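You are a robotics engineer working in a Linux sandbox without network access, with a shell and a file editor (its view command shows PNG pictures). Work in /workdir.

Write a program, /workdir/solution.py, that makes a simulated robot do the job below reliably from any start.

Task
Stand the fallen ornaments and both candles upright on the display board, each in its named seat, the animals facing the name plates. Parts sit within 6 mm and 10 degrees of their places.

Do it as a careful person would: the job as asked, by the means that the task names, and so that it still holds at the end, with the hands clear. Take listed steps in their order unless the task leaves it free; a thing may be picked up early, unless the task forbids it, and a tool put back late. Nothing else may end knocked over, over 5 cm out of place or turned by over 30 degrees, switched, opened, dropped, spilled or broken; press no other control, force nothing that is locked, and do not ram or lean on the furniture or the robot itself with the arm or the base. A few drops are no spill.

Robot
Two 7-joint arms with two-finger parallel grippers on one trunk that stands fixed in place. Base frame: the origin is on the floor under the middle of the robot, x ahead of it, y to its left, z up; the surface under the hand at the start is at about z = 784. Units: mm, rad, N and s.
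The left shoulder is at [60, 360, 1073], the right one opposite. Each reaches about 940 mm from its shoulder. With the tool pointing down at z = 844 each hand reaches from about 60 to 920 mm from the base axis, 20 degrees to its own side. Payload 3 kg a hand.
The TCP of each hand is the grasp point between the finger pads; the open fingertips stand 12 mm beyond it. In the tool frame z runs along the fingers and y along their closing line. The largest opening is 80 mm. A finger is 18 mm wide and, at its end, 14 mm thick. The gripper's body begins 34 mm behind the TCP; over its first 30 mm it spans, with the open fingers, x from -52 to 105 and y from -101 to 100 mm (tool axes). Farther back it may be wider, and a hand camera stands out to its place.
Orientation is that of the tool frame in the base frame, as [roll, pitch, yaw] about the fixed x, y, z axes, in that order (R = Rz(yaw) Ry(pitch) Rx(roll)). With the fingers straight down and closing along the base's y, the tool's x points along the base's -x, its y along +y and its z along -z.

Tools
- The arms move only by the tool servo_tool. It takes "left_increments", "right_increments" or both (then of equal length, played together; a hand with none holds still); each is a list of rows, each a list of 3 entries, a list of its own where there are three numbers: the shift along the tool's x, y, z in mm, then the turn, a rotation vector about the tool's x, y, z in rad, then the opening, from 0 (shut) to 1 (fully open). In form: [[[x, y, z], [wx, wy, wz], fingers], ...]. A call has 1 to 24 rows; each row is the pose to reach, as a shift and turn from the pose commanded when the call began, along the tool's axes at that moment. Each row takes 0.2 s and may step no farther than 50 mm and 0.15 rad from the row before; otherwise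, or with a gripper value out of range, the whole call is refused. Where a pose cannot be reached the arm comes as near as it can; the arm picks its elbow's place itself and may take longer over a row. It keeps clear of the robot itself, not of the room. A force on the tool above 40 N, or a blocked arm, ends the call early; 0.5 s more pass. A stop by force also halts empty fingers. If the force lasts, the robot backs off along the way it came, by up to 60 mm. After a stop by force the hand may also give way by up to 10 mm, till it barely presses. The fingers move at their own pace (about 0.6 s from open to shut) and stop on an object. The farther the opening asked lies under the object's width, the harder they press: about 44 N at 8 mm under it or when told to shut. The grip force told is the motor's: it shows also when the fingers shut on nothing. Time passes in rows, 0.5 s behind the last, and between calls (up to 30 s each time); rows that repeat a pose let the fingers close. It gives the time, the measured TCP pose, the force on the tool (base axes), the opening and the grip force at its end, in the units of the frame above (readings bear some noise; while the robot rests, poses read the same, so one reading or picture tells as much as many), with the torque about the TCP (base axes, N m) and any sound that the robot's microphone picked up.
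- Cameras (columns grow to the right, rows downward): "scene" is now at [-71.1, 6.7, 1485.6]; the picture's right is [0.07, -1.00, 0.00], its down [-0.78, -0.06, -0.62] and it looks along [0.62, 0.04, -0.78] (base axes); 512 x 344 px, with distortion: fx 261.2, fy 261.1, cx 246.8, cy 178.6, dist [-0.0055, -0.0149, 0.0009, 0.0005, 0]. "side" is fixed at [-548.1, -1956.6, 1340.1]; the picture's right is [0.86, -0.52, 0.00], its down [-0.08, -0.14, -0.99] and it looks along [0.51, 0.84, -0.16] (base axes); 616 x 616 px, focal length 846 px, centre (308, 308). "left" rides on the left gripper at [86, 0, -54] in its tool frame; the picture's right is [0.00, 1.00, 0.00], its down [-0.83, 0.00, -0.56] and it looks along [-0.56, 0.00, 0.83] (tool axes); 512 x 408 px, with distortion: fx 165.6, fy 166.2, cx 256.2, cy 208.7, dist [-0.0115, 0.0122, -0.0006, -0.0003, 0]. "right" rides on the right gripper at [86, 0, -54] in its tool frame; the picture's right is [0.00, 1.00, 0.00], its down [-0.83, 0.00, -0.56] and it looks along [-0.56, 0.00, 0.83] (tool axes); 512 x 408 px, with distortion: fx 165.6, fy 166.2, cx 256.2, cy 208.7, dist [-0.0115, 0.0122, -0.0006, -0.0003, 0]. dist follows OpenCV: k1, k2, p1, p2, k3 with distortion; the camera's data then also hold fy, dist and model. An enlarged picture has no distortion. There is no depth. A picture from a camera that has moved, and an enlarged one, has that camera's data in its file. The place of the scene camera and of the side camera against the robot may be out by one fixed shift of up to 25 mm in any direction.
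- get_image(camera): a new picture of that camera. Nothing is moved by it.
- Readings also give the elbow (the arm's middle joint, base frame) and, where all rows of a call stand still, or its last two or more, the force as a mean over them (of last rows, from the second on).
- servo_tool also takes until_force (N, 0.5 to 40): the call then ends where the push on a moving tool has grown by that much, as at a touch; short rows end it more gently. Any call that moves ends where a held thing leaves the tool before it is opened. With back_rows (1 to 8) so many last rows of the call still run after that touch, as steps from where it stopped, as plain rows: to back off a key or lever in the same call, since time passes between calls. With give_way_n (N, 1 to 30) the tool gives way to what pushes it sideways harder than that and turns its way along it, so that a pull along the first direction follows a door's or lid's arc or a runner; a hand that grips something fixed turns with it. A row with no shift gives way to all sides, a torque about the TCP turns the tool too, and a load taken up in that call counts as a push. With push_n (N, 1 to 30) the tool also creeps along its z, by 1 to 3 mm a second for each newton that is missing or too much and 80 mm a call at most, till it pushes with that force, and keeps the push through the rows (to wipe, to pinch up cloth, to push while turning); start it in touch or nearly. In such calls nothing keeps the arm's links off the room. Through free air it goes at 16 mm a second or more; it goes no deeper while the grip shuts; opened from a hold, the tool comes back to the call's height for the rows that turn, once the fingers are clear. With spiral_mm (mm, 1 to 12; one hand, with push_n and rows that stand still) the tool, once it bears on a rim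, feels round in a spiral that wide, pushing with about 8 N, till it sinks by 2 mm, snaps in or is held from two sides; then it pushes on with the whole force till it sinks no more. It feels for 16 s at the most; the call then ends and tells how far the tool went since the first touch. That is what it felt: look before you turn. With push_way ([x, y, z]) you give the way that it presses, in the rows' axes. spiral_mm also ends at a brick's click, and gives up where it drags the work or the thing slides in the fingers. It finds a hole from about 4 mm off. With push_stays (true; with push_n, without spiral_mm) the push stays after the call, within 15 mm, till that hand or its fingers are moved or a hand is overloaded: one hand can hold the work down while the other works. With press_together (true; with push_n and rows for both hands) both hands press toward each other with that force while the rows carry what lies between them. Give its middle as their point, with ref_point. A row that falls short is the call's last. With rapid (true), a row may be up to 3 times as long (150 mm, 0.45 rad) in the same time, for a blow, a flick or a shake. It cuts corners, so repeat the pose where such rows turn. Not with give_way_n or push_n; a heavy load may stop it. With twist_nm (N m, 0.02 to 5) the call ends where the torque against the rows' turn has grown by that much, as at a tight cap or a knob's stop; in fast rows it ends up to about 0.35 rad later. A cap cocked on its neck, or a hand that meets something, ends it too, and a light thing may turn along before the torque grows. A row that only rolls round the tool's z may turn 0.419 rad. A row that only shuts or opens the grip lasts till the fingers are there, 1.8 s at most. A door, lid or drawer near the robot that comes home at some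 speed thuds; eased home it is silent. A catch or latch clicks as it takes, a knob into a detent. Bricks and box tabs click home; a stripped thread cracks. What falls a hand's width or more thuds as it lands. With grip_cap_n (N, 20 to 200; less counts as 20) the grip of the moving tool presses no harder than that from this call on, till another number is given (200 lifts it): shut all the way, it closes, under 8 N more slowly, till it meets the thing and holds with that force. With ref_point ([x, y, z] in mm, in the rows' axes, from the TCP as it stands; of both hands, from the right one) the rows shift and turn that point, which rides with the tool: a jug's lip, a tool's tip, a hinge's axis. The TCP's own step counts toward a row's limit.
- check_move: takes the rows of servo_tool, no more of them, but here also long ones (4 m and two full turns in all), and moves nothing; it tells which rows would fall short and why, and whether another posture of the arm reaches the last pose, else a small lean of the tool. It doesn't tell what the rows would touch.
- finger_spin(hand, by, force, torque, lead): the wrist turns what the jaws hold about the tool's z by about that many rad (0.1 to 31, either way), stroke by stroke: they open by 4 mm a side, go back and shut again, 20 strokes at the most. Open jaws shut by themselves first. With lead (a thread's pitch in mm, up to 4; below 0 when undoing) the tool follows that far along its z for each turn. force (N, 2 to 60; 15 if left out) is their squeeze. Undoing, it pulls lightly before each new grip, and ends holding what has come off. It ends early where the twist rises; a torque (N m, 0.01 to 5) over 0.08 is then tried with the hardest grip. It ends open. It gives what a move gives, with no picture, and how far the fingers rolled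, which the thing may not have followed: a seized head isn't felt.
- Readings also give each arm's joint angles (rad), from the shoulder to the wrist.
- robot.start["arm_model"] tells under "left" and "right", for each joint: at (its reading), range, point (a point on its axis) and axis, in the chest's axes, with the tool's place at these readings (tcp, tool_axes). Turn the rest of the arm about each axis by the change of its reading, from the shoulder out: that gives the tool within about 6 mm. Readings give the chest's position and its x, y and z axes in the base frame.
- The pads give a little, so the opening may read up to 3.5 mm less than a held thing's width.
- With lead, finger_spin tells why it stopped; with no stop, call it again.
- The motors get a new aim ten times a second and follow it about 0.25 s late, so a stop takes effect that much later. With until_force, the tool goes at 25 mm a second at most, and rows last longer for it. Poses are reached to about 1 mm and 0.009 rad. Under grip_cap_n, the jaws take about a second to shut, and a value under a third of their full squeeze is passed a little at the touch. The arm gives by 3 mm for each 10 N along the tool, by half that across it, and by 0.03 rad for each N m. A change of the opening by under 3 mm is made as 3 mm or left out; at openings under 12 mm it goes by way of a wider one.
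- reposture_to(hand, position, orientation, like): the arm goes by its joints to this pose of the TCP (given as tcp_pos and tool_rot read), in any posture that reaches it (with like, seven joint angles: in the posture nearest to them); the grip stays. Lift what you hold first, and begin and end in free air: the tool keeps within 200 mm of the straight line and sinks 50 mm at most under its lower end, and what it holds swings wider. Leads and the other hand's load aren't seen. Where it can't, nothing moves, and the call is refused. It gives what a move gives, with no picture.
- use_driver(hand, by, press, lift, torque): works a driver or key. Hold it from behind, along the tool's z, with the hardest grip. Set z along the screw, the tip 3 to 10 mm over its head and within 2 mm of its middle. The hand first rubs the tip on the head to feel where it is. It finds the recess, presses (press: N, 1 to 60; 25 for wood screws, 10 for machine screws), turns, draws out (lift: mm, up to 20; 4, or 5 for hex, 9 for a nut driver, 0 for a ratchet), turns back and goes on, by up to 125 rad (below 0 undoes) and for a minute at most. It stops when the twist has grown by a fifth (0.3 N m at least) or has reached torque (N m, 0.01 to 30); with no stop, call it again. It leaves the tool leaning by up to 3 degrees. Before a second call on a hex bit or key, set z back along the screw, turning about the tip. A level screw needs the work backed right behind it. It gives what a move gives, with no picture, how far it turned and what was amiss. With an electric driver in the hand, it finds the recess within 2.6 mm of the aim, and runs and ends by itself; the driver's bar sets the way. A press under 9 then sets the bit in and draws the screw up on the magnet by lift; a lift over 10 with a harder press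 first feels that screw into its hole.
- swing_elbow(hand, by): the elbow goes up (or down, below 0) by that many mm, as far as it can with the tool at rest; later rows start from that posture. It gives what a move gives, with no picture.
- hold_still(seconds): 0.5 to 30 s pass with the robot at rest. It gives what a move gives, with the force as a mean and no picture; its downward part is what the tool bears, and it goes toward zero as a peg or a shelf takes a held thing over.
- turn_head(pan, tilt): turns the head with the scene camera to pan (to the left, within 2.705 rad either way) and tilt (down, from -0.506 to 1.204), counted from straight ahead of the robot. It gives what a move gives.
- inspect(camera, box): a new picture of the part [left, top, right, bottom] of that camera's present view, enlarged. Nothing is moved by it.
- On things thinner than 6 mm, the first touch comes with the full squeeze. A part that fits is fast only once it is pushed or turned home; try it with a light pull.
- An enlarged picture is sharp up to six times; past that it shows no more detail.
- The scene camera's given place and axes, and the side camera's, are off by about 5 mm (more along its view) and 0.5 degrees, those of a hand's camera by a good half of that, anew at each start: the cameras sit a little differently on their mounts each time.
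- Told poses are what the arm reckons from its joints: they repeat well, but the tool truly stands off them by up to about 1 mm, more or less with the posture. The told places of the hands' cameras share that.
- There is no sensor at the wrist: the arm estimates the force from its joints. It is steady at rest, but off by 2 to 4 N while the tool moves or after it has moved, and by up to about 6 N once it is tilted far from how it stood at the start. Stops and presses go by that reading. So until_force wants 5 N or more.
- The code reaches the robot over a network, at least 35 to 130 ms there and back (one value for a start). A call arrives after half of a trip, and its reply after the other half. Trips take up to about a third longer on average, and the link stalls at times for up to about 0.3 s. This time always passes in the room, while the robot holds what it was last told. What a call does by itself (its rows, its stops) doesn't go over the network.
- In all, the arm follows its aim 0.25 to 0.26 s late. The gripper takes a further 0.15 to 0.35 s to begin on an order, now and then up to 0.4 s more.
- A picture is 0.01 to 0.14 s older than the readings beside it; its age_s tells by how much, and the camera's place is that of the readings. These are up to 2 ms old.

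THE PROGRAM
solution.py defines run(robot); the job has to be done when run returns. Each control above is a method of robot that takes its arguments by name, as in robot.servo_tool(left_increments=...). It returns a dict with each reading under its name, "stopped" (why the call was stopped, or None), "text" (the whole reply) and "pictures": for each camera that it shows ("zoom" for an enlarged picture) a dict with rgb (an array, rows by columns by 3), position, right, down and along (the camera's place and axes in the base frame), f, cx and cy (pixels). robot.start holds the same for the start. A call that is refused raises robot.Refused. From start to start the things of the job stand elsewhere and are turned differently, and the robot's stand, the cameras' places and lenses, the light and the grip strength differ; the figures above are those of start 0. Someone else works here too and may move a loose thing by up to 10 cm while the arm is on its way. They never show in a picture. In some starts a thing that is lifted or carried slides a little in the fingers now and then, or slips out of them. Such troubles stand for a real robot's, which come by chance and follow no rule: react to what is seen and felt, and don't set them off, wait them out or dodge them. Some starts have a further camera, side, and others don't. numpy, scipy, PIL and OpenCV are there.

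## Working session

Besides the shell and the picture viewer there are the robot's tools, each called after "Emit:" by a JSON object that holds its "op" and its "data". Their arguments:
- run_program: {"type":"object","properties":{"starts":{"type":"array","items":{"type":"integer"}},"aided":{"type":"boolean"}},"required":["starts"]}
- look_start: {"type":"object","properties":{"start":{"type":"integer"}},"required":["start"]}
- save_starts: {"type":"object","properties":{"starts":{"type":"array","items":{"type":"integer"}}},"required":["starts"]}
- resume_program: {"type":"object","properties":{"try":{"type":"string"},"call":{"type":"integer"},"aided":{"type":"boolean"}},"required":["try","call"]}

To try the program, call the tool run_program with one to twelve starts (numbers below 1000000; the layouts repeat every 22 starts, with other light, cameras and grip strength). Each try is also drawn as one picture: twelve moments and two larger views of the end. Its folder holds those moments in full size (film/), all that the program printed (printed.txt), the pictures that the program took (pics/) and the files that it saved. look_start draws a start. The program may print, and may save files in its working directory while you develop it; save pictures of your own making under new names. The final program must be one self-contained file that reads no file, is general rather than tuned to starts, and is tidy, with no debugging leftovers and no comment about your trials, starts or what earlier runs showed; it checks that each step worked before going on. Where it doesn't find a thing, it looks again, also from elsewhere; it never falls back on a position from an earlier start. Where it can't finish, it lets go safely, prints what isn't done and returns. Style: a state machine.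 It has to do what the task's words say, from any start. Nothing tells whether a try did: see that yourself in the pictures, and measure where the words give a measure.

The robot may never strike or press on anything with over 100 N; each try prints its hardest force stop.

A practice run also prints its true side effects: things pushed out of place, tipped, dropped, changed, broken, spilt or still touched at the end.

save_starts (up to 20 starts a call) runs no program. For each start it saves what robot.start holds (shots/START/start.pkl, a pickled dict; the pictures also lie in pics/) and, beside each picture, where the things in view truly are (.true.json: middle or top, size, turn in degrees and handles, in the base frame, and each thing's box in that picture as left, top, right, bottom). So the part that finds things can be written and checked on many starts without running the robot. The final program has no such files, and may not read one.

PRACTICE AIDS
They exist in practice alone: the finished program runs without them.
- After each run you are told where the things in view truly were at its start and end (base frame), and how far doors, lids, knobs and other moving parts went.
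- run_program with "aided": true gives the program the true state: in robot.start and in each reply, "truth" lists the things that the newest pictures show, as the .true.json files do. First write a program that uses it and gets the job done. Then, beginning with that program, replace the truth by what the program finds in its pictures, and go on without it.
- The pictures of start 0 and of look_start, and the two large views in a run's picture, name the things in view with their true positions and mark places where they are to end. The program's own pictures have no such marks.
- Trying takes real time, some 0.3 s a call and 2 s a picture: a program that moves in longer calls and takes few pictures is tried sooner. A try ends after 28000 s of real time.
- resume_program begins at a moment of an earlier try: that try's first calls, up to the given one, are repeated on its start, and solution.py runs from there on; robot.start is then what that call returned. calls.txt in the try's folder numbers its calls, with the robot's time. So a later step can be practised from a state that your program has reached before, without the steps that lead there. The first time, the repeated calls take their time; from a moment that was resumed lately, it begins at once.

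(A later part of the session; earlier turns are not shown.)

View /workdir/runs/024_start0/film.png

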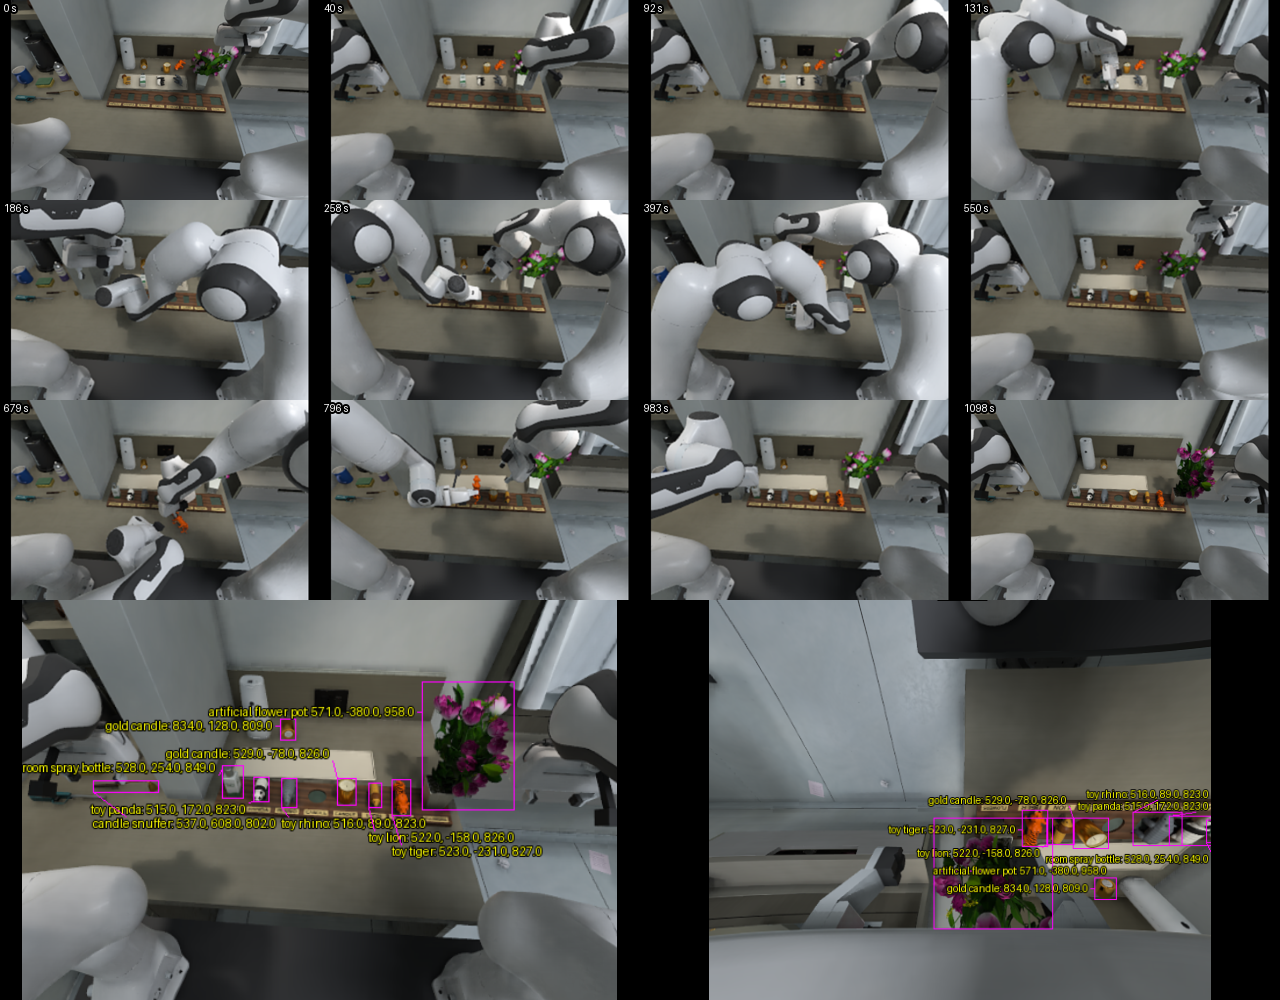

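```bash
cd /workdir; cut -c1-190 runs/024_start0/log.txt | grep -v -E "^(route|lift|verify|pick|survey|choose) " | grep -v "^   panda \(SEAT\|\[\)" | head -170
```

```text
align  call 0 view 0 t 0 real 0
   board [1, 2, 3, 4, 5, 6, 7, 8, 9, 10] [ 5.74  0.63 -0.62  0.   -0.01 -1.04] 0.98
   board [12, 13, 14] [ 0.  0. -0. -0.  0.  0.] 0.98
   locate flowers [31, 30] [0.83 0.75] moved [1.74 1.86] err[-103.2   66.4  -61.1] tilt 84/84 yaw -13/-104.0
   plan flowers right shift cost 0.9 [ 648. -256.  837.  180.    6.  166.] at [-22.   0.  30.] lean 90 w 63
   locate flowers [32, 31, 30] [0.81 0.79 0.7 ] moved [0.68 0.53] err[-103.6   66.8  -60.8] tilt 84/84 yaw -10/-104.0
   grip off [-0.2 -0.2  0.1  0.  -0.2  0. ] force [-0.2, 1.7, 2.9]
   grip 62.4 62.9 44.2 [0.1, 2.2, 3.0]
shift flowers call 57 view 33 t 90 real 93
recover flowers call 62 view 33 t 101 real 104
   locate panda [35, 34] [0.6  0.69] moved [1.38 2.33] err[ 1.8  0.4 -0.8] tilt 105/103 yaw -2/-1.0
   plan panda left pass cost 10.5 [666.   9. 810. 175.  -3.  -2.] at [ 0. -6. 34.] lean 100 w 34
   locate panda [36, 35, 34] [0.67 0.53 0.6 ] moved [0.98 2.97] err[ 0.9  0.5 -0.3] tilt 102/103 yaw -2/-1.0
   grip off [-0.5  0.2 -0.6 -0.2 -0.  -0.2] force [0.4, 0.2, 1.5]
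   grip 33.1 33.6 44.2 [0.3, 0.3, 1.4]
   plan panda left pass_on cost 3.4 [ 395.   -6.  907. -111.  -39.  133.] at [26.  0. 36.] lean 40 w 34
pass_on panda call 75 view 37 t 128 real 133
   load panda [37, 38] [0.59 0.6 ] moved [-1.4 -0.5  0.1 -0.3  0.9  0.5] err[ 0.6 -0.5 -1. ] tilt 47/48 yaw 132/133.0 w 33.1 1.2s
   grip off [ 0.4  0.3  0.7 -0.1  0.1 -0.1] force [-0.5, 2.0, 2.4]
   grip 34.7 34.2 44.0 [-2.6, 0.2, 2.0]
   plan panda right place cost 2.4 [ 503.  173.  831. -180.  -40.   -0.] None
place panda call 90 view 39 t 156 real 161
   watch (np.float64(4.4), array([ 165., -126.,   59.])) 0.5s
   load panda [39, 40] [0.59 0.51] moved [ 1.7 -0.3 -3.1  2.3 -0.7 -0.1] err[-1.3  0.   2.5] tilt 2/2 yaw -178/-180.0 w 34.7 1.1s
   load panda [41, 42] [0.51 0.51] moved [ 0.1  0.   0.5  0.4 -0.9  0.7] err[ 0.4 -0.1  1.7] tilt 1/0 yaw 180/179.0 w 34.7 1.1s
      stop 104 servo_tool right stopped in row 7 (right hand): the force on the tool changed by as muc [503.3 172.2 830.7] [-0.1  2.5  2.7]
      stop 105 servo_tool right stopped in row 3 (right hand): the force on the tool changed by as muc [503.  172.1 830.7] [-0.1  1.7  1.8]
   lower 2.9 [ 1.6  0.3 -2.4  0.2 -0.   0.2] [-0.1, 1.7, 1.8]
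   load panda [43, 44] [0.57 0.52] moved [ 1.2  0.  -0.2  0.3 -2.3  0.2] err[0.5 0.5 2.2] tilt 2/1 yaw 180/179.0 w 34.7 1.2s
   sits True [ 0.9 -0.1  2.8 -0.6 -2.3 -0.1] err[0.5 0.5 2.2] tilt 2/1 yaw 180/179.0
   locate panda [45, 46] [0.73 0.61] moved [2.66 2.82] err[0.6 0.2 0.8] tilt 0/0 yaw 178/179.0
   sits True [-1.4  2.2  0.8  2.5  0.2 -1.3] err[0.6 0.  0.6] tilt 3/0 yaw 179/179.0
   locate rhino [49, 48] [0.86 0.71] moved [4.25 1.84] err[-0.2 -1.5  0.2] tilt 119/119 yaw -170/-170.0
   plan rhino right pass cost 10.3 [ 694. -122.  810. -169.  -17. -172.] at [-1. -5. 32.] lean 129 w 34
   locate rhino [50, 49, 48] [0.86 0.81 0.73] moved [0.65 0.08] err[-0.6 -1.3  0.7] tilt 119/119 yaw -170/-170.0
   grip off [ 0.4  0.7  0.6 -0.1  0.4  0.2] force [-0.3, 0.3, 0.6]
   grip 30.8 33.9 43.7 [-0.3, 0.2, 0.8]
   plan rhino right pass_on cost 3.8 [ 407.  -11.  876. -132.  -56.   83.] at [26.  0. 36.] lean 30 w 39
pass_on rhino call 125 view 51 t 214 real 225
   load rhino [51, 52] [0.58 0.79] moved [ 0.3 -0.8  0.5 -1.1 -0.4  0.9] err[1.3 0.  0.7] tilt 91/90 yaw 94/93.0 w 30.8 1.1s
   grip off [-0.2 -0.6 -0.5 -0.3 -0.1 -0.3] force [-4.1, 0.7, 4.9]
   grip 37.8 39.0 43.2 [-3.7, 2.6, 4.8]
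   plan rhino left place cost 2.0 [ 502.   89.  830. -180.  -30.   -0.] None
place rhino call 138 view 53 t 239 real 253
   watch (np.float64(4.2), array([ 145., -220.,   78.])) 0.4s
   load rhino [53, 54] [0.76 0.86] moved [ 1.2  0.  -0.7 -0.3 -0.4  0.2] err[ 0.7 -0.   0.9] tilt 1/0 yaw 179/179.0 w 37.8 0.5s
   load rhino [55, 56] [0.76 0.82] moved [-0.1  0.1  0.1 -0.   0.2 -0. ] err[ 0.5 -0.2  0.7] tilt 0/1 yaw 180/180.0 w 37.8 0.6s
      stop 152 servo_tool left stopped in row 8 (left hand): the force on the tool changed by as much [501.3  89.3 830.3] [-3.   0.6  6. ]
      stop 153 servo_tool left stopped in row 3 (left hand): the force on the tool changed by as much [501.5  89.4 830.3] [-1.5  0.4  5.4]
   lower 1.3 [ 0.4 -0.  -1.2 -0.2  0.   0. ] [-1.5, 0.4, 5.4]
   load rhino [57, 58] [0.74 0.81] moved [ 0.5  0.1 -0.4  1.2 -0.7  0.7] err[0.8 0.3 0.5] tilt 1/0 yaw 180/180.0 w 37.8 0.6s
   sits True [ 0.5 -0.7  1.6 -1.3 -0.6 -0.2] err[0.8 0.3 0.5] tilt 1/0 yaw 180/180.0
   locate rhino [59, 60] [0.76 0.83] moved [0.35 1.5 ] err[0.7 0.1 0.3] tilt 0/0 yaw 180/180.0
   sits True [0.1 0.8 1.5 1.1 0.1 0. ] err[ 0.7 -0.   0.3] tilt 1/0 yaw 180/180.0
   locate lion [63, 62] [0.84 0.48] moved [6.81 4.52] err[-0.4  0.1 -1.3] tilt 83/85 yaw 6/7.0
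   plan lion left pass cost 8.5 [ 665.  234.  809.  173.    9. -175.] at [-1. -6. 38.] lean 90 w 26
   locate lion [64, 63, 62] [0.8  0.71 0.45] moved [0.84 4.04] err[ 0.4  0.2 -1.3] tilt 85/85 yaw 7/7.0
   grip off [-0.   0.1  0.7 -0.2  0.2  0.1] force [-0.7, -1.6, 3.2]
   grip 25.4 26.0 43.9 [-0.8, -1.5, 3.2]
   plan lion left pass_on cost 2.9 [381.   5. 925. 128. -41.  97.] at [22.  0. 36.] lean 30 w 30
pass_on lion call 175 view 65 t 298 real 315
   load lion [65, 66] [0.67 0.76] moved [-0.5  1.1 -2.7 -0.7  1.4  0.5] err[ 0.2 -0.9 -0.1] tilt 54/54 yaw -70/-70.0 w 25.4 1.3s
   grip off [-0.5  0.1 -0.   0.2  0.   0.1] force [1.9, -0.9, -0.5]
   grip 30.0 30.0 43.5 [2.6, -0.1, 0.1]
   plan lion right place cost 1.8 [ 506. -159.  830. -180.  -30.   -0.] None
place lion call 188 view 67 t 322 real 342
   watch (np.float64(4.2), array([177., 125.,  64.])) 0.4s
   load lion [67, 68] [0.79 0.76] moved [ 0.   0.8 -1.3  0.4 -0.   1.9] err[-0.9 -1.2  0.6] tilt 1/1 yaw 179/179.0 w 30.0 0.7s
   load lion [69, 70] [0.76 0.77] moved [-0.2 -0.   0.8 -0.1 -0.  -0.4] err[ 0.  -1.3 -0.3] tilt 0/1 yaw -180/-180.0 w 30.0 0.7s
      stop 204 servo_tool right stopped in row 8 (right hand): the force on the tool changed by as muc [ 506.5 -158.6  829.8] [-0.9  1.5  1.8]
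      stop 205 servo_tool right stopped in row 3 (right hand): the force on the tool changed by as muc [ 506.3 -158.5  829.7] [-1.1  1.4  2.5]
   lower 0.4 [ 0.3 -0.  -0.3  0.1 -0.1 -0.1] [-1.1, 1.4, 2.5]
   load lion [71, 72] [0.7  0.83] moved [ 0.9 -0.3 -0.1  0.   0.2  0.1] err[ 0.8 -0.9  0. ] tilt 0/0 yaw -180/-180.0 w 29.6 0.6s
   sits True [-0.8 -0.4  1.  -0.1  0.1  0.1] err[ 0.8 -0.9  0. ] tilt 0/0 yaw -180/-180.0
   locate lion [73, 74] [0.82 0.34] moved [6.44 1.06] err[-4.9 -4.5 -2.3] tilt 0/0 yaw 179/-180.0
   sits True [-0.  -0.2  0.8 -0.5 -0.1  0.2] err[-0.9 -1.4 -0.1] tilt 1/0 yaw -180/-180.0
   locate spray [77, 76] [0.6  0.61] moved [6.07 1.56] err[-0.2  0.6  1.2] tilt 88/90 yaw 96/-84.0
   plan spray left stand cost 4.0 [684. 118. 810. 179.   8.   6.] at [ 0. -3. 61.] lean 80 w 35
   locate spray [78, 77, 76] [0.9  0.63 0.6 ] moved [0.81 2.97] err[0.3 0.2 0.7] tilt 91/90 yaw 96/-84.0
   grip off [-0.3 -0.3  0.2 -0.1 -0.1 -0. ] force [0.9, -0.2, 1.7]
   grip 34.3 35.2 44.6 [0.7, 0.3, 2.5]
   plan spray left place cost 0.7 [368.  42. 844. 180. -80.  90.] None
place spray call 228 view 79 t 384 real 414
   watch (np.float64(3.4), array([254.,   4., 100.])) 0.5s
   load spray [79, 80] [0.65 0.68] moved [-0.9 -0.3  0.5  0.   0.6  0. ] err[-0.  -0.5 -1. ] tilt 0/1 yaw -0/0.0 w 34.3 1.0s
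   load spray [81, 82] [0.69 0.63] moved [-0.4 -0.3 -0.2  0.4 -0.2 -0. ] err[-0.5 -0.  -0.9] tilt 0/0 yaw 0/0.0 w 34.3 1.1s
      stop 243 servo_tool left stopped in row 8 (left hand): the force on the tool changed by as much [368.7  41.8 844.8] [-3.  -2.1  2.8]
      stop 244 servo_tool left stopped in row 3 (left hand): the force on the tool changed by as much [368.6  42.3 844.7] [-2.1 -1.7  2.9]
   lower -0.2 [-0.1 -0.2  0.4  0.1 -0.3  0.1] [-2.1, -1.7, 2.9]
   load spray [83, 84] [0.78 0.7 ] moved [ 0.2 -0.2  0.  -0.1  0.2 -0.1] err[-0.2 -0.5 -0.8] tilt 0/0 yaw -0/0.0 w 34.3 0.4s
   locate spray [85, 86] [0.93 0.9 ] moved [1.14 0.21] err[ 0.1 -0.6  0.3] tilt 0/0 yaw -0/0.0
   locate spray [89, 88] [0.78 0.78] moved [1.65 0.66] err[ 0.4  1.  -0.2] tilt 0/0 yaw -1/0.0
   plan spray left seat cost 1.4 [368.  47. 863. 180.   0.  89.] at [ 0.  0. 80.] lean 0 w 35
   locate spray [90, 89, 88] [0.83 0.76 0.74] moved [0.58 0.11] err[0.3 1.  0.4] tilt 0/0 yaw -1/0.0
   grip off [-0.2  0.   0.5 -0.1 -0.   0. ] force [-0.4, -0.2, 3.3]
   grip 33.9 35.2 44.6 [0.1, -0.4, 2.9]
   plan spray left place cost 0.4 [ 529.  256.  874. -180.    0.  -90.] None
place spray call 266 view 91 t 442 real 480
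   watch (np.float64(6.0), array([-244., -205.,   97.])) 0.4s
   load spray [91, 92] [0.66 0.58] moved [-3.2 -0.8  0.6  0.   0.7 -1. ] err[ 0.7  2.9 -0.6] tilt 1/0 yaw 1/180.0 w 33.9 1.2s
   load spray [93, 94] [0.77 0.7 ] moved [-0.4 -0.2  0.5 -0.1  0.1  0.4] err[ 0.5  2.4 -0.7] tilt 0/1 yaw -0/179.0 w 33.9 0.7s
      stop 280 servo_tool left stopped in row 8 (left hand): the force on the tool changed by as much [528.5 251.9 875. ] [-0.7 -0.4  1.2]
      stop 281 servo_tool left stopped in row 3 (left hand): the force on the tool changed by as much [528.4 252.  875. ] [-0.5 -0.7  0.9]
   lower 0.2 [ 0.4 -0.1 -0.2 -0.3 -0.1  0.2] [-0.5, -0.7, 0.9]
   load spray [95, 96] [0.74 0.64] moved [ 0.4  0.2  0.  -0.2 -0.2 -2. ] err[ 0.9  2.3 -0.5] tilt 1/1 yaw 2/179.0 w 33.9 0.6s
   sits True [-0.9 -0.5  0.2  0.2  0.4  1.8] err[ 0.9  2.3 -0.5] tilt 1/1 yaw 2/179.0
   locate spray [97, 98] [0.97 0.37] moved [4.11 3.03] err[ 4.1  3.9 -0.7] tilt 0/0 yaw -1/179.0
   sits True [-1.  -1.8  1.8  0.  -0.2 -0.9] err[0.1 0.3 1.1] tilt 0/0 yaw -1/179.0
   locate candle [101, 100] [0.67 0.54] moved [2.91 0.55] err[ 0.5 -0.1 -0.1] tilt 1/0 yaw 10/-87.0
   plan candle right seat cost 1.1 [ 795.  -39.  827.  179.   10. -140.] at [ 0. -1. 43.] lean 10 w 50
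   locate candle [102, 101, 100] [0.76 0.6  0.54] moved [1.39 0.14] err[ 0.2 -0.8  1.1] tilt 0/0 yaw 10/-87.0
   grip off [-0.5  0.3 -0.   0.2  0.2 -0.1] force [-0.1, 1.3, 2.1]
   grip 50.7 49.8 44.0 [-0.6, 1.8, 2.2]
   plan candle right place cost 0.5 [ 529.  -78.  838. -180.   10. -150.] None
place candle call 303 view 103 t 502 real 545
   watch (np.float64(5.0), array([-44., 249.,  64.])) 0.5s
   load candle [103, 104] [0.85 0.78] moved [-0.4 -0.5  0.3 -0.2 -1.3  0. ] err[ 0.2 -1.2  0.5] tilt 1/0 yaw -60/-97.0 w 50.7 0.6s
   load candle [105, 106] [0.79 0.77] moved [-0.1  0.   0.1 -0.4  0.4  0.1] err[ 0.1 -0.4  0.5] tilt 1/1 yaw -60/-97.0 w 50.7 0.6s
      stop 315 servo_tool right stopped in row 7 (right hand): the force on the tool changed by as muc [529.  -78.  839.6] [-1.5  0.5  2.2]
      stop 316 servo_tool right stopped in row 4 (right hand): the force on the tool changed by as muc [528.9 -78.2 839.6] [-1.2  0.9  2.3]
   lower 1.7 [-0.4 -0.7 -1.7  0.1  0.1 -0.1] [-1.2, 0.9, 2.3]
   load candle [107, 108] [0.52 0.72] moved [ 0.4 -0.2 -0.   0.4  0.4 -0.1] err[-0.6 -0.8  0.9] tilt 1/1 yaw -60/-97.0 w 50.7 1.1s
   sits True [ 1.3 -0.6  1.7 -0.4 -0.5  0. ] err[-0.6 -0.8  0.9] tilt 1/1 yaw -60/-97.0
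   locate candle [109, 110] [0.69 0.73] moved [0.27 0.58] err[ 0.3 -1.1  0.9] tilt 0/0 yaw -60/-97.0
   sits True [ 1.3 -0.4  1.8  0.3 -0.3  0. ] err[ 0.2 -1.   1. ] tilt 0/0 yaw -60/-97.0
   locate candle [113, 112] [0.9  0.52] moved [3.23 0.82] err[ 0.6  0.9 -0.5] tilt 89/89 yaw -79/-79.0
   locate tiger [115, 114] [0.7  0.54] moved [2.77 6.53] err[ 0.3  0.4 -0.7] tilt 92/87 yaw 157/158.0
   locate flowers [117, 116] [0.91 0.75] moved [1.91 1.1 ] err[-104.1   65.3  -59.9] tilt 85/84 yaw -2/-104.0
   plan flowers right shift cost 1.4 [ 632. -297.  839.  179.    5.  167.] at [-22.   0.  30.] lean 90 w 63
   locate flowers [118, 117, 116] [0.74 0.81 0.66] moved [0.91 0.49] err[-104.3   66.1  -60.3] tilt 86/84 yaw -4/-104.0
   grip off [ 0.5  0.5 -0.1  0.2  0.1 -0.2] force [-0.1, 1.7, 1.3]
   grip 62.4 62.9 43.7 [0.7, 1.7, 1.3]
shift flowers call 348 view 119 t 574 real 617
recover flowers call 353 view 119 t 583 real 626
   locate candle [121, 120] [0.89 0.53] moved [0.15 0.04] err[ 0.6  0.9 -0.4] tilt 89/89 yaw -79/-79.0
   locate tiger [123, 122] [0.68 0.54] moved [1.03 0.76] err[-0.6 -0.2 -0.8] tilt 92/87 yaw 157/158.0
   locate flowers [125, 124] [0.84 0.56] moved [2.57 1.49] err[-103.3   66.1  -61.4] tilt 84/84 yaw -11/-103.0
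   locate candle [127, 126] [0.9  0.52] moved [0.23 0.14] err[ 0.4  0.8 -0.3] tilt 90/89 yaw -79/-79.0
   locate tiger [129, 128] [0.69 0.54] moved [0.58 0.41] err[-0.6  0.2 -0.4] tilt 92/87 yaw 157/158.0
   plan tiger right lay cost 15.9 [ 865. -130.  804. -178.   23.  158.] at [-2.  3. 38.] lean 90 w 28
   locate tiger [130, 129, 128] [0.7  0.64 0.52] moved [2.09 5.34] err[ 0.2  0.  -2.3] tilt 88/87 yaw 159/158.0
   grip off [ 0.7  0.1  0.4 -0.   0.   0.2] force [-0.2, 1.3, 1.8]
   grip 30.4 27.9 44.0 [-0.4, 1.8, 0.0]
   plan tiger right place cost 1.7 [ 370. -124.  804.  178.   21.   39.] None
place tiger call 387 view 131 t 649 real 689
   watch (np.float64(6.1), array([-202.,  175.,   75.])) 0.5s
   load tiger [131, 132] [0.62 0.79] moved [ 1.2  1.4 -2.1  0.5  0.4  0. ] err[1.4 0.2 0.1] tilt 88/87 yaw 39/39.0 w 30.4 1.3s
   load tiger [133, 134] [0.56 0.76] moved [-0.1  0.1  0.5 -0.2  0.1 -0. ] err[ 1.4  0.3 -0.5] tilt 88/87 yaw 39/39.0 w 30.4 1.2s
      stop 401 servo_tool right stopped in row 8 (right hand): the force on the tool changed by as muc [ 368.1 -124.   802.8] [-0.7  0.3  0.6]
      stop 402 servo_tool right stopped in row 3 (right hand): the force on the tool changed by as muc [ 367.7 -124.1  802.8] [-0.9  0.4  1.6]
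   lower 0.3 [-0.2  0.  -0.3  0.1 -0.1 -0. ] [-0.9, 0.4, 1.6]
   load tiger [135, 136] [0.54 0.74] moved [ 0.1  0.3 -0.   0.1  0.4  0. ] err[ 2.3 -0.2 -0.4] tilt 88/87 yaw 39/39.0 w 30.4 1.3s
   locate tiger [137, 138] [0.62 0.58] moved [5.67 6.12] err[ 3.8 -4.8 -3.3] tilt 89/87 yaw 45/39.0
   locate candle [141, 140] [0.89 0.52] moved [0.36 0.14] err[ 0.7  1.  -0.4] tilt 89/89 yaw -79/-79.0
   locate tiger [143, 142] [0.69 0.54] moved [5.67 8.83] err[ 2.4  0.6 -2.2] tilt 86/87 yaw 41/39.0
   plan tiger left pass cost 8.3 [ 369. -124.  807.  176.   -4.   42.] at [-4.  6. 38.] lean 90 w 28
   locate tiger [144, 143, 142] [0.7  0.65 0.52] moved [1.97 2.48] err[ 3.1  1.  -0.4] tilt 85/87 yaw 39/39.0
   grip off [-0.2 -0.2 -0.5 -0.1 -0.  -0.1] force [-0.7, 0.6, 3.2]
   grip 30.4 27.9 44.1 [-0.6, 0.5, 3.3]
   plan tiger left pass_on cost 2.8 [372.  -3. 967. 160. -11.  32.] at [22.  0. 44.] lean 30 w 32
pass_on tiger call 430 view 145 t 731 real 777
   load tiger [171, 172] [0.68 0.74] moved [-1.4  1.3  0.8  4.   3.   0.8] err[ 1.9  1.  -0.1] tilt 75/75 yaw 30/30.0 w 30.4 1.3s
   PROBE tiger 18 33 gap 3.4 short 0.6 w 33.1 33.1 df [ 0.06 -0.38  1.01] giver w 30.4
   load tiger [173, 174] [0.63 0.74] moved [-0.3  0.4 -0.1  0.4 -0.3  0. ] err[1.7 0.3 0. ] tilt 75/75 yaw 30/30.0 w 30.4 1.4s
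   PROBE tiger 21 33 gap 4.2 short 0.3 w 33.1 33.1 df [ 0.15  0.06 -0.25] giver w 30.4
   load tiger [175, 176] [0.63 0.74] moved [-0.  0.  0.  0. -0. -0.] err[1.7 0.1 0. ] tilt 75/75 yaw 30/30.0 w 30.4 1.4s
   PROBE tiger 24 33 gap 4.0 short 0.6 w 32.8 32.8 df [-0.21 -0.4   0.02] giver w 30.4
   load tiger [177, 178] [0.63 0.74] moved [-0.2  0.1  0.   0.3  0.   0.1] err[ 1.6  0.  -0. ] tilt 76/75 yaw 30/30.0 w 30.4 1.4s
   PROBE tiger 27 33 gap 4.3 short 0.9 w 33.1 33.1 df [ 0.61  1.07 -0.71] giver w 30.4
   load tiger [179, 180] [0.64 0.73] moved [-0.  -0.1  0.1  0.1  0.1  0. ] err[1.6 0.1 0. ] tilt 76/75 yaw 30/30.0 w 30.4 1.3s
```

```bash
cd /workdir && cat > tools/brief.sh <<'E'
#!/bin/bash
# usage: tools/brief.sh run [pattern] : the log without routine lines
cut -c1-${W:-170} /workdir/runs/$1*/log.txt | grep -v -E "^(route|lift|verify|survey|choose|pick) |^   panda (SEAT|\[|None)|grip off|changed by as|watch|^   board \[" | sed 's/  */ /g'
E
chmod +x tools/brief.sh; tools/brief.sh 024_start0 | tail -32; echo ======; tools/brief.sh 024_start2 | grep -n -E "TROUBLE|SOUND|stop|plan|end" 
```

```text
 PROBE tiger 27 38 gap 9.6 short 0.4 w 33.1 33.1 df [-0.17 0.13 -0.07] giver w 30.4
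 load tiger [185, 186] [0.66 0.76] moved [ 0.4 0. -0.1 0.2 0.6 0.1] err[1.9 0.2 0.3] tilt 76/75 yaw 30/30.0 w 30.4 1.2s
 grip 32.8 32.0 44.2 [0.7, -0.1, 1.0]
 plan tiger right place cost 1.7 [ 507. -237. 838. -180. -30. -0.] None
place tiger call 568 view 187 t 939 real 1033
 load tiger [187, 188] [0.45 0.7 ] moved [-0.7 1.4 3. -2.1 0. -2.8] err[-1.7 -1.7 -2.8] tilt 3/1 yaw -178/-178.0 w 32.8 1.5s
 load tiger [189, 190] [0.56 0.76] moved [ 1.3 0.6 0.5 -0. 0.5 -0.1] err[ 0.1 -1.9 -3. ] tilt 1/4 yaw -180/-179.0 w 32.8 1.4s
 lower 0.7 [-0.2 -0.7 -0.8 0. 0.1 0.3] [0.1, 1.3, 0.9]
 load tiger [191, 192] [0.56 0.76] moved [-0. -0.3 -0.2 0.1 1.2 -0. ] err[ 0.2 -1.9 -3.4] tilt 1/5 yaw 180/-180.0 w 32.8 1.4s
 sits True [-0.3 -0.9 1.4 -0.2 1.2 -0.3] err[ 0.2 -1.9 -3.4] tilt 1/5 yaw 180/-180.0
 locate tiger [193, 194] [0.56 0.68] moved [4. 1.19] err[-1.1 -0.9 -2.5] tilt 1/4 yaw 179/-179.0
 sits True [ 1.9 -2.3 0.8 2.6 2.8 -0.2] err[-1.8 -1.2 -2.2] tilt 4/4 yaw 180/-179.0
 locate candle [197, 196] [0.9 0.51] moved [0.28 0.03] err[ 0.6 0.7 -0.4] tilt 89/89 yaw -79/-79.0
 locate flowers [199, 198] [0.86 0.6 ] moved [0.36 0.26] err[-103.1 65.8 -61.4] tilt 84/84 yaw -11/-103.0
 locate candle [201, 200] [0.9 0.5] moved [0.16 0.03] err[ 0.6 0.7 -0.5] tilt 89/89 yaw -79/-79.0
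 locate flowers [203, 202] [0.88 0.59] moved [0.67 0.08] err[-103. 66.2 -60.9] tilt 84/84 yaw -10/-103.0
 plan flowers right seat cost 5.9 [ 623. -325. 840. 180. 0. 166.] at [-26. 0. 25.] lean 84 w 60
 locate flowers [204, 203, 202] [0.72 0.8 0.6 ] moved [1.33 0.39] err[-104.3 66.2 -60.7] tilt 84/84 yaw -7/-103.0
 grip 61.2 60.1 44.7 [-1.6, 0.9, 2.0]
 plan flowers right place cost 3.8 [ 529. -359. 819. -180. 84. -90.] None
place flowers call 628 view 205 t 1040 real 1131
 load flowers [205, 206] [0.81 0.63] moved [ 0.9 -0. -0.1 0.7 -0.4 0.1] err[ -39.5 47. -123. ] tilt 0/1 yaw 89/-1.0 w 61.2 0.3s
 load flowers [207, 208] [0.65 0.25] moved [-0.5 0.6 1.2 1.1 0. 1. ] err[ -39.4 47.7 -122.7] tilt 1/1 yaw 89/0.0 w 61.2 1.5s
 lower 1.3 [-1.3 0.1 -0.2 0. -0.2 0.3] [0.8, 2.2, 2.7]
 load flowers [209, 210] [0.71 0.07] moved [ 0.1 1.1 -0.4 0.1 -0.2 0.5] err[ -40.9 45.6 -122.6] tilt 1/1 yaw 90/1.0 w 61.2 1.5s
 sits True [-0.4 1.5 1.5 0.8 -0.5 -0.2] err[ -40.9 45.6 -122.6] tilt 1/1 yaw 90/1.0
 locate flowers [211, 212] [0.6 0.73] moved [2.18 0.91] err[ -40.7 46.7 -121.5] tilt 0/0 yaw 90/1.0
 sits True [-1. -1.2 1.6 0.2 0.4 -0.2] err[ -40.7 46.6 -121.6] tilt 0/0 yaw 90/1.0
 locate candle [215, 214] [0.89 0.54] moved [0.53 0.19] err[ 0.6 1. -0.1] tilt 90/89 yaw -79/-79.0
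 locate candle [217, 216] [0.89 0.52] moved [0.21 0.06] err[ 0.6 1.2 -0.2] tilt 90/89 yaw -79/-79.0
finish candle call 664 view 218 t 1092 real 1190
end 666 218 1098.3 1194.157368183136 152.877699789
======
3: plan panda left pass cost 10.4 [667. 106. 812. 175. -3. -2.] at [ 0. -6. 34.] lean 100 w 34
6: plan panda left pass_on cost 3.4 [ 395. -5. 907. -111. -39. 133.] at [26. 0. 36.] lean 40 w 34
10: plan panda right place cost 2.4 [504. 273. 831. 180. -40. -0.] None
21: plan lion left pass cost 8.1 [ 669. 329. 811. 173. 10. -175.] at [-1. -6. 38.] lean 90 w 26
24: plan lion left pass_on cost 2.7 [381. 5. 925. 128. -41. 97.] at [22. 0. 36.] lean 30 w 30
28: plan lion right place cost 1.6 [507. -59. 830. 180. -30. -0.] None
39: plan spray left stand cost 3.9 [ 688. 213. 808. -180. 8. 6.] at [ 0. -3. 61.] lean 80 w 35
42: plan spray left place cost 0.6 [ 368. 142. 845. -180. -80. 90.] None
51: plan spray left seat cost 2.2 [369. 143. 862. 180. 10. 1.] at [ 0. -1. 79.] lean 10 w 35
54: plan spray left place cost 1.1 [530. 355. 874. 180. 10. -90.] None
65: plan candle left seat cost 1.1 [ 815. 80. 828. -179. 10. 140.] at [ 0. -1. 43.] lean 10 w 50
68: plan candle left place cost 0.5 [ 529. 106. 837. -180. 10. 150.] None
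79: plan candle left pass cost 6.5 [817. 228. 813. 180. -52. 6.] at [ 0. -4. 26.] lean 140 w 49
82: plan candle left pass_on cost 2.0 [ 389. 2. 915. -121. -54. 156.] at [ 0. 0. 34.] lean 0 w 49
86: plan candle right place cost 0.3 [529. 22. 829. 180. -0. -60.] None
98: plan flowers right shift cost 0.8 [ 647. -155. 838. 179. 5. 166.] at [-22. 0. 30.] lean 90 w 63
104: plan rhino left pass cost 10.7 [ 696. -26. 811. -170. -17. -173.] at [-1. -5. 32.] lean 129 w 34
107: plan rhino left pass_on cost 4.6 [ 397. -6. 962. -119. -28. 134.] at [26. 0. 36.] lean 30 w 39
111: plan rhino right place cost 2.5 [502. 189. 831. 180. -30. -0.] None
122: plan flowers right shift cost 1.1 [ 632. -186. 838. 179. 6. 166.] at [-22. 0. 30.] lean 90 w 63
130: plan tiger left lay cost 16.7 [ 857. -15. 808. -176. 35. 163.] at [-3. 6. 38.] lean 90 w 28
133: plan tiger left place cost 0.9 [ 377. -178. 808. 178. 30. 103.] None
141: plan tiger left pass cost 8.1 [ 378. -181. 807. -178. -11. 102.] at [-4. 6. 38.] lean 90 w 28
145: plan tiger left pass_on cost 2.9 [370. -5. 965. 163. -10. 32.] at [27. 0. 44.] lean 30 w 32
162: plan tiger left place cost 0.4 [375. -21. 809. 175. 14. 104.] None
170: plan tiger left pass cost 8.2 [ 375. -22. 806. -180. -8. 99.] at [-4. 3. 38.] lean 90 w 28
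173: plan tiger left pass_on cost 2.2 [373. -8. 966. 159. -7. 42.] at [25. 0. 41.] lean 20 w 32
177: plan tiger right place cost 0.8 [ 504. -137. 836. 180. -20. -0.] None
199: plan flowers right seat cost 5.9 [ 621. -217. 844. 178. 2. 166.] at [-26. 0. 25.] lean 84 w 60
202: plan flowers right place cost 3.9 [ 529. -259. 819. 180. 84. -90.] None
205: plan flowers right place cost 1.0 [381. 238. 842. 178. 5. 46.] None
214:end 782 258 1265.6 1423.9147789478302 178.294040698
```

View /workdir/runs/024_start2/film.png

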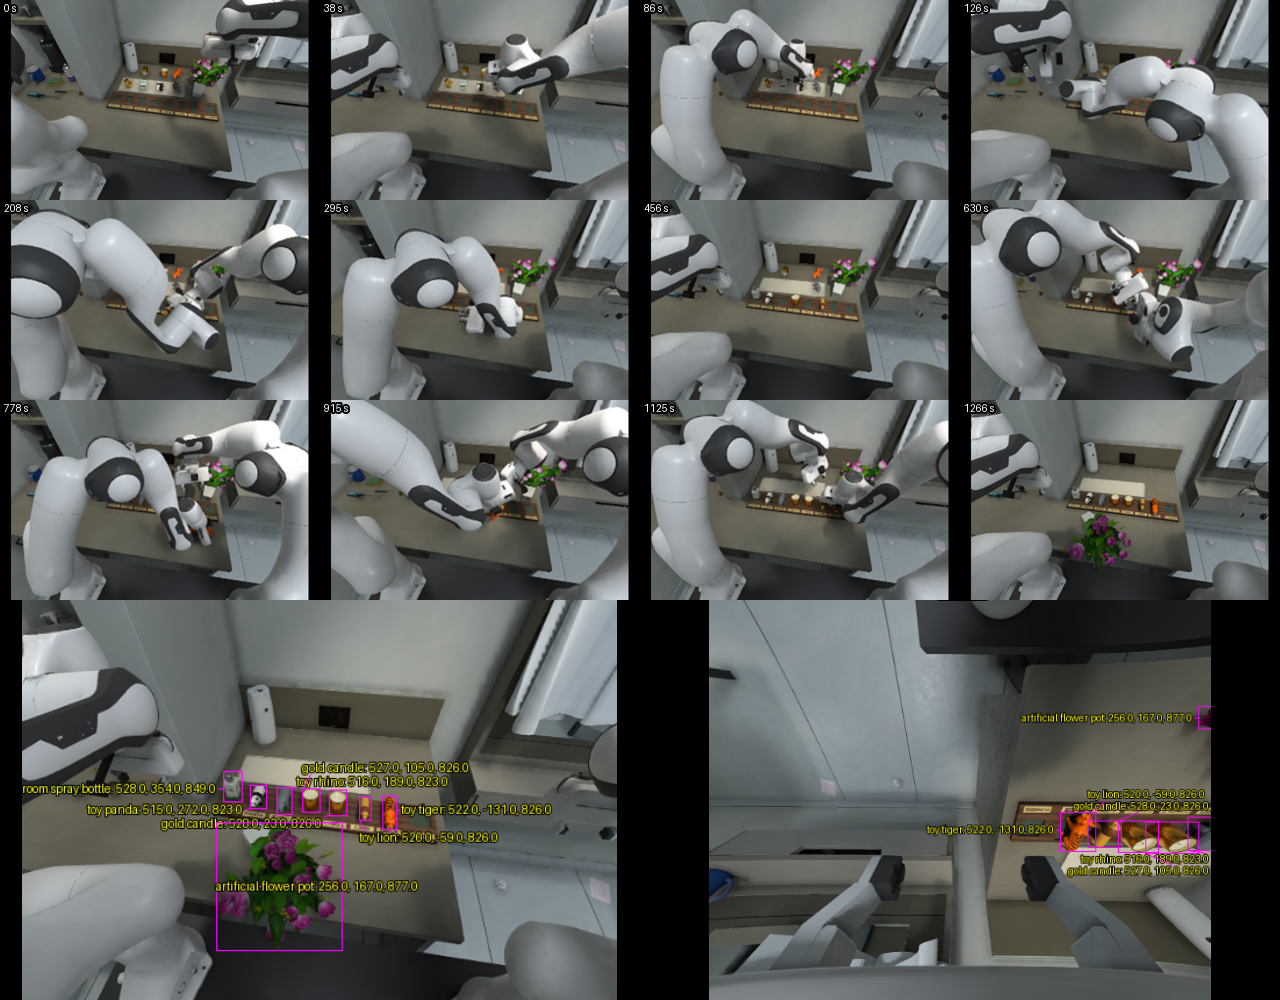

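```bash
cd /workdir && tools/brief.sh 024_start2 | sed -n '146,214p' | cut -c1-150
```

```text
pass_on tiger call 494 view 165 t 826 real 886
 load tiger [191, 192] [0.61 0.77] moved [2.3 1.9 0.4 1.3 5.5 1.3] err[ 1.9 -0.1 1. ] tilt 74/74 yaw 32/31.0 w 30.4 1.1s
 PROBE tiger 18 33 gap -0.9
 load tiger [193, 194] [0.62 0.77] moved [ 0.2 -0.1 -0.2 -0.2 0.1 0.1] err[2. 0.1 1.1] tilt 74/74 yaw 32/31.0 w 30.4 1.4s
 PROBE tiger 21 33 gap 2.1 short 0.9 w 33.3 33.3 df [-0.47 -0.75 0.45] giver w 30.4
 load tiger [195, 196] [0.63 0.8 ] moved [ 0.1 0.3 0.1 -0.1 0.3 -0.2] err[ 2. -0.4 1.9] tilt 74/74 yaw 32/31.0 w 30.4 1.3s
 PROBE tiger 24 33 gap 3.5 short 0.7 w 33.0 33.0 df [0.7 0.48 0.24] giver w 30.4
 load tiger [197, 198] [0.63 0.8 ] moved [-0.1 0.2 0.3 -0.1 0.8 0.1] err[ 2.1 -0.5 0.8] tilt 74/74 yaw 32/32.0 w 30.4 1.5s
 PROBE tiger 27 33 gap 3.5 short 0.6 w 33.3 33.3 df [-0.02 0.12 0.36] giver w 30.4
 load tiger [199, 200] [0.6 0.79] moved [ 0. 0.1 -0.2 -0. 0.6 0. ] err[ 1.9 -0.5 1.2] tilt 74/74 yaw 33/32.0 w 30.4 1.3s
 PROBE tiger 21 38 gap -0.6
 load tiger [201, 202] [0.61 0.79] moved [-0.1 -0.1 -0.1 -0.1 0.1 -0. ] err[ 1.7 -0.4 1.2] tilt 74/74 yaw 33/32.0 w 30.4 1.1s
 PROBE tiger 24 38 gap 2.2 short 0.8 w 33.3 33.3 df [ 2.25 -0. -2.04] giver w 30.4
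 load tiger [203, 204] [0.6 0.79] moved [-0.2 -0. 0.2 -0.1 1.4 -0.1] err[ 1.8 -0.5 1.1] tilt 74/74 yaw 33/32.0 w 30.4 1.2s
 PROBE tiger 27 38 gap 2.5 short 0.7 w 32.7 32.7 df [ 1.2 -0.24 0.12] giver w 30.4
 load tiger [205, 206] [0.63 0.78] moved [ 0.1 -0.4 0.2 -0. 0.5 0.3] err[ 1.8 -0.1 1. ] tilt 74/74 yaw 33/32.0 w 30.4 1.4s
 plan tiger left place cost 0.4 [375. -21. 809. 175. 14. 104.] None
place tiger call 613 view 207 t 998 real 1107
 load tiger [207, 208] [0.67 0.8 ] moved [-0.1 -0.8 -0.5 0.3 0.1 0.5] err[0.2 3.2 0.5] tilt 86/85 yaw 102/102.0 w 30.4 0.6s
 load tiger [209, 210] [0.67 0.81] moved [ 0.2 0.7 0.1 -0.1 0. -0.1] err[0.6 3. 0.6] tilt 85/84 yaw 104/103.0 w 30.4 0.5s
 lower 2.0 [-0.3 0.3 -2. -0. 0.1 0.1] [-1.1, 0.5, 0.9]
 load tiger [211, 212] [0.66 0.8 ] moved [-0.5 0.1 0.3 0.1 2.1 0.2] err[ 0.2 3.3 -0.1] tilt 85/85 yaw 103/102.0 w 30.4 0.5s
 locate tiger [213, 214] [0.72 0.48] moved [10.17 7.56] err[-5.9 6.3 -3.4] tilt 89/87 yaw 97/99.0
 locate tiger [217, 216] [0.62 0.56] moved [9.05 2.79] err[0.8 2.4 1.3] tilt 90/87 yaw 99/99.0
 plan tiger left pass cost 8.2 [ 375. -22. 806. -180. -8. 99.] at [-4. 3. 38.] lean 90 w 28
 locate tiger [218, 217, 216] [0.69 0.57 0.57] moved [0.46 2.97] err[0.5 2. 1.3] tilt 89/87 yaw 99/99.0
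 grip 30.7 27.9 33.0 [-0.7, -0.9, 2.0]
 plan tiger left pass_on cost 2.2 [373. -8. 966. 159. -7. 42.] at [25. 0. 41.] lean 20 w 32
pass_on tiger call 646 view 219 t 1052 real 1165
 load tiger [219, 220] [0.66 0.79] moved [ 0.2 1.5 1.3 -0.6 2.3 -0.2] err[2.2 1.3 1.1] tilt 69/68 yaw 39/39.0 w 30.7 0.6s
 grip 33.0 32.0 32.9 [2.6, 0.0, -0.7]
 plan tiger right place cost 0.8 [ 504. -137. 836. 180. -20. -0.] None
place tiger call 659 view 221 t 1076 real 1192
 load tiger [221, 222] [0.57 0.66] moved [ 0.9 0.8 1.7 -2.4 -1.9 -4.7] err[-1.8 -1.6 -1.1] tilt 4/2 yaw -176/-175.0 w 33.0 2.1s
 load tiger [223, 224] [0.62 0.7 ] moved [ 0.2 0.6 0.6 1.6 1.1 -0.1] err[-0.7 -0.9 -1.2] tilt 2/5 yaw -180/-179.0 w 33.0 1.9s
 lower -0.4 [ 0. -0.2 0.4 0.1 0.3 0.4] [-1.3, -0.3, 3.9]
 load tiger [225, 226] [0.63 0.72] moved [ 0.7 0.3 -2.1 -0.3 2.9 -0.5] err[-0.9 -1. 0.9] tilt 3/5 yaw 180/-179.0 w 33.0 1.8s
 sits False [-2.4 0.5 3.4 0.4 3.2 -0.1] err[-0.9 -1. 0.9] tilt 3/5 yaw 180/-179.0
 load tiger [227, 228] [0.62 0.73] moved [-0.4 0.1 0.1 -0.6 0.3 -0.5] err[-1.5 -1.4 0.4] tilt 1/4 yaw -180/-179.0 w 33.0 1.7s
 lower 2.0 [ 0.9 -0.1 -1.9 0.2 -0. 0.2] [-0.1, 0.5, 0.8]
 load tiger [229, 230] [0.63 0.72] moved [ 0. 0.3 -0.3 -0.3 2.6 -0.6] err[-1.9 -2.2 1.1] tilt 3/6 yaw -180/-180.0 w 33.0 1.9s
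 sits False [-2.1 0.7 3.6 0.4 2.6 0.2] err[-1.9 -2.2 1.1] tilt 3/6 yaw -180/-180.0
 load tiger [231, 232] [0.55 0.72] moved [-0.2 0.3 0.3 -0.1 0. -0.3] err[-1.2 -2.1 1. ] tilt 0/5 yaw 180/180.0 w 33.0 1.7s
 lower 2.1 [ 0.8 -0.3 -1.9 0. -0.1 0.2] [0.7, -0.4, 2.8]
 load tiger [233, 234] [0.65 0.71] moved [-0.9 -0.7 3.4 1.6 5.9 1.3] err[-0.8 -1. -1.3] tilt 6/6 yaw 178/180.0 w 33.0 1.6s
 sits False [-6.9 -1.3 1.5 -1.3 5.9 -1.5] err[-0.8 -1. -1.3] tilt 6/6 yaw 178/180.0
 load tiger [235, 236] [0.57 0.7 ] moved [ 0.5 -0.2 -1.8 -1.5 -2. -0.3] err[-1.3 -1.8 -0.1] tilt 2/4 yaw -180/-179.0 w 33.0 1.7s
 lower 0.5 [-0.8 -0. -0.7 -0.4 -0.1 -0.1] [-0.5, 0.2, 2.1]
 load tiger [237, 238] [0.66 0.72] moved [ 0.1 0.4 -1.3 0.5 1.5 -0.7] err[-2. -1.8 0. ] tilt 1/5 yaw -179/-179.0 w 33.0 1.6s
 sits True [2.5 0.1 2.5 0.2 1.5 0.7] err[-2. -1.8 0. ] tilt 1/5 yaw -179/-179.0
 locate tiger [239, 240] [0.62 0.56] moved [3.95 4.24] err[-3.1 -2.5 -1.4] tilt 1/3 yaw 176/-179.0
 sits True [ 3.6 -2.6 1.3 1.5 3.2 -1.4] err[-2.9 -1.2 -0.3] tilt 4/3 yaw 179/-179.0
 locate flowers [243, 242] [0.86 0.72] moved [3.35 3.34] err[-103.2 65.9 -56.9] tilt 82/84 yaw -1/-104.0
 plan flowers right seat cost 5.9 [ 621. -217. 844. 178. 2. 166.] at [-26. 0. 25.] lean 84 w 60
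 locate flowers [244, 243, 242] [0.81 0.82 0.56] moved [3.3 3.07] err[-104. 67.6 -59.7] tilt 85/84 yaw -3/-104.0
 grip 61.4 60.1 33.0 [0.5, 1.5, 1.0]
 plan flowers right place cost 3.9 [ 529. -259. 819. 180. 84. -90.] None
place flowers call 731 view 245 t 1175 real 1320
 load flowers [245, 246] [0.85 0.63] moved [ 0.5 -0.7 -0.4 0.7 6.4 -0.2] err[ -38.1 31.8 -128.1] tilt 6/7 yaw 89/0.0 w 61.4 0.3s
 plan flowers right place cost 1.0 [381. 238. 842. 178. 5. 46.] None
place flowers call 744 view 247 t 1203 real 1358
 load flowers [247, 248] [0.51 0.61] moved [-1.3 0.9 -1.1 -0.2 10. 0.1] err[118.1 64.5 -32.8] tilt 95/96 yaw 35/137.0 w 61.1 1.1s
 load flowers [249, 250] [0.57 0.69] moved [-0. 1.1 1. 0.4 1.2 1. ] err[114.6 59.4 -49.4] tilt 87/89 yaw -122/137.0 w 61.1 1.5s
 lower -1.5 [ 0.9 0.2 1.3 0.4 0.2 -0.1] [1.0, -0.1, -2.6]
 load flowers [251, 252] [0.66 0.6 ] moved [ 0.3 0.1 1.3 0. -4.3 0.3] err[110.5 57.3 -60.2] tilt 81/84 yaw -131/137.0 w 61.1 1.1s
 locate flowers [253, 254] [0.69 0.83] moved [1.16 3.21] err[110.6 57.9 -60.7] tilt 84/84 yaw -122/137.0
 locate flowers [257, 256] [0.91 0.49] moved [0.94 1.91] err[109.9 57.4 -61. ] tilt 83/84 yaw -138/137.0
finish flowers call 780 view 258 t 1260 real 1421
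end 782 258 1265.6 1423.9147789478302 178.294040698
```

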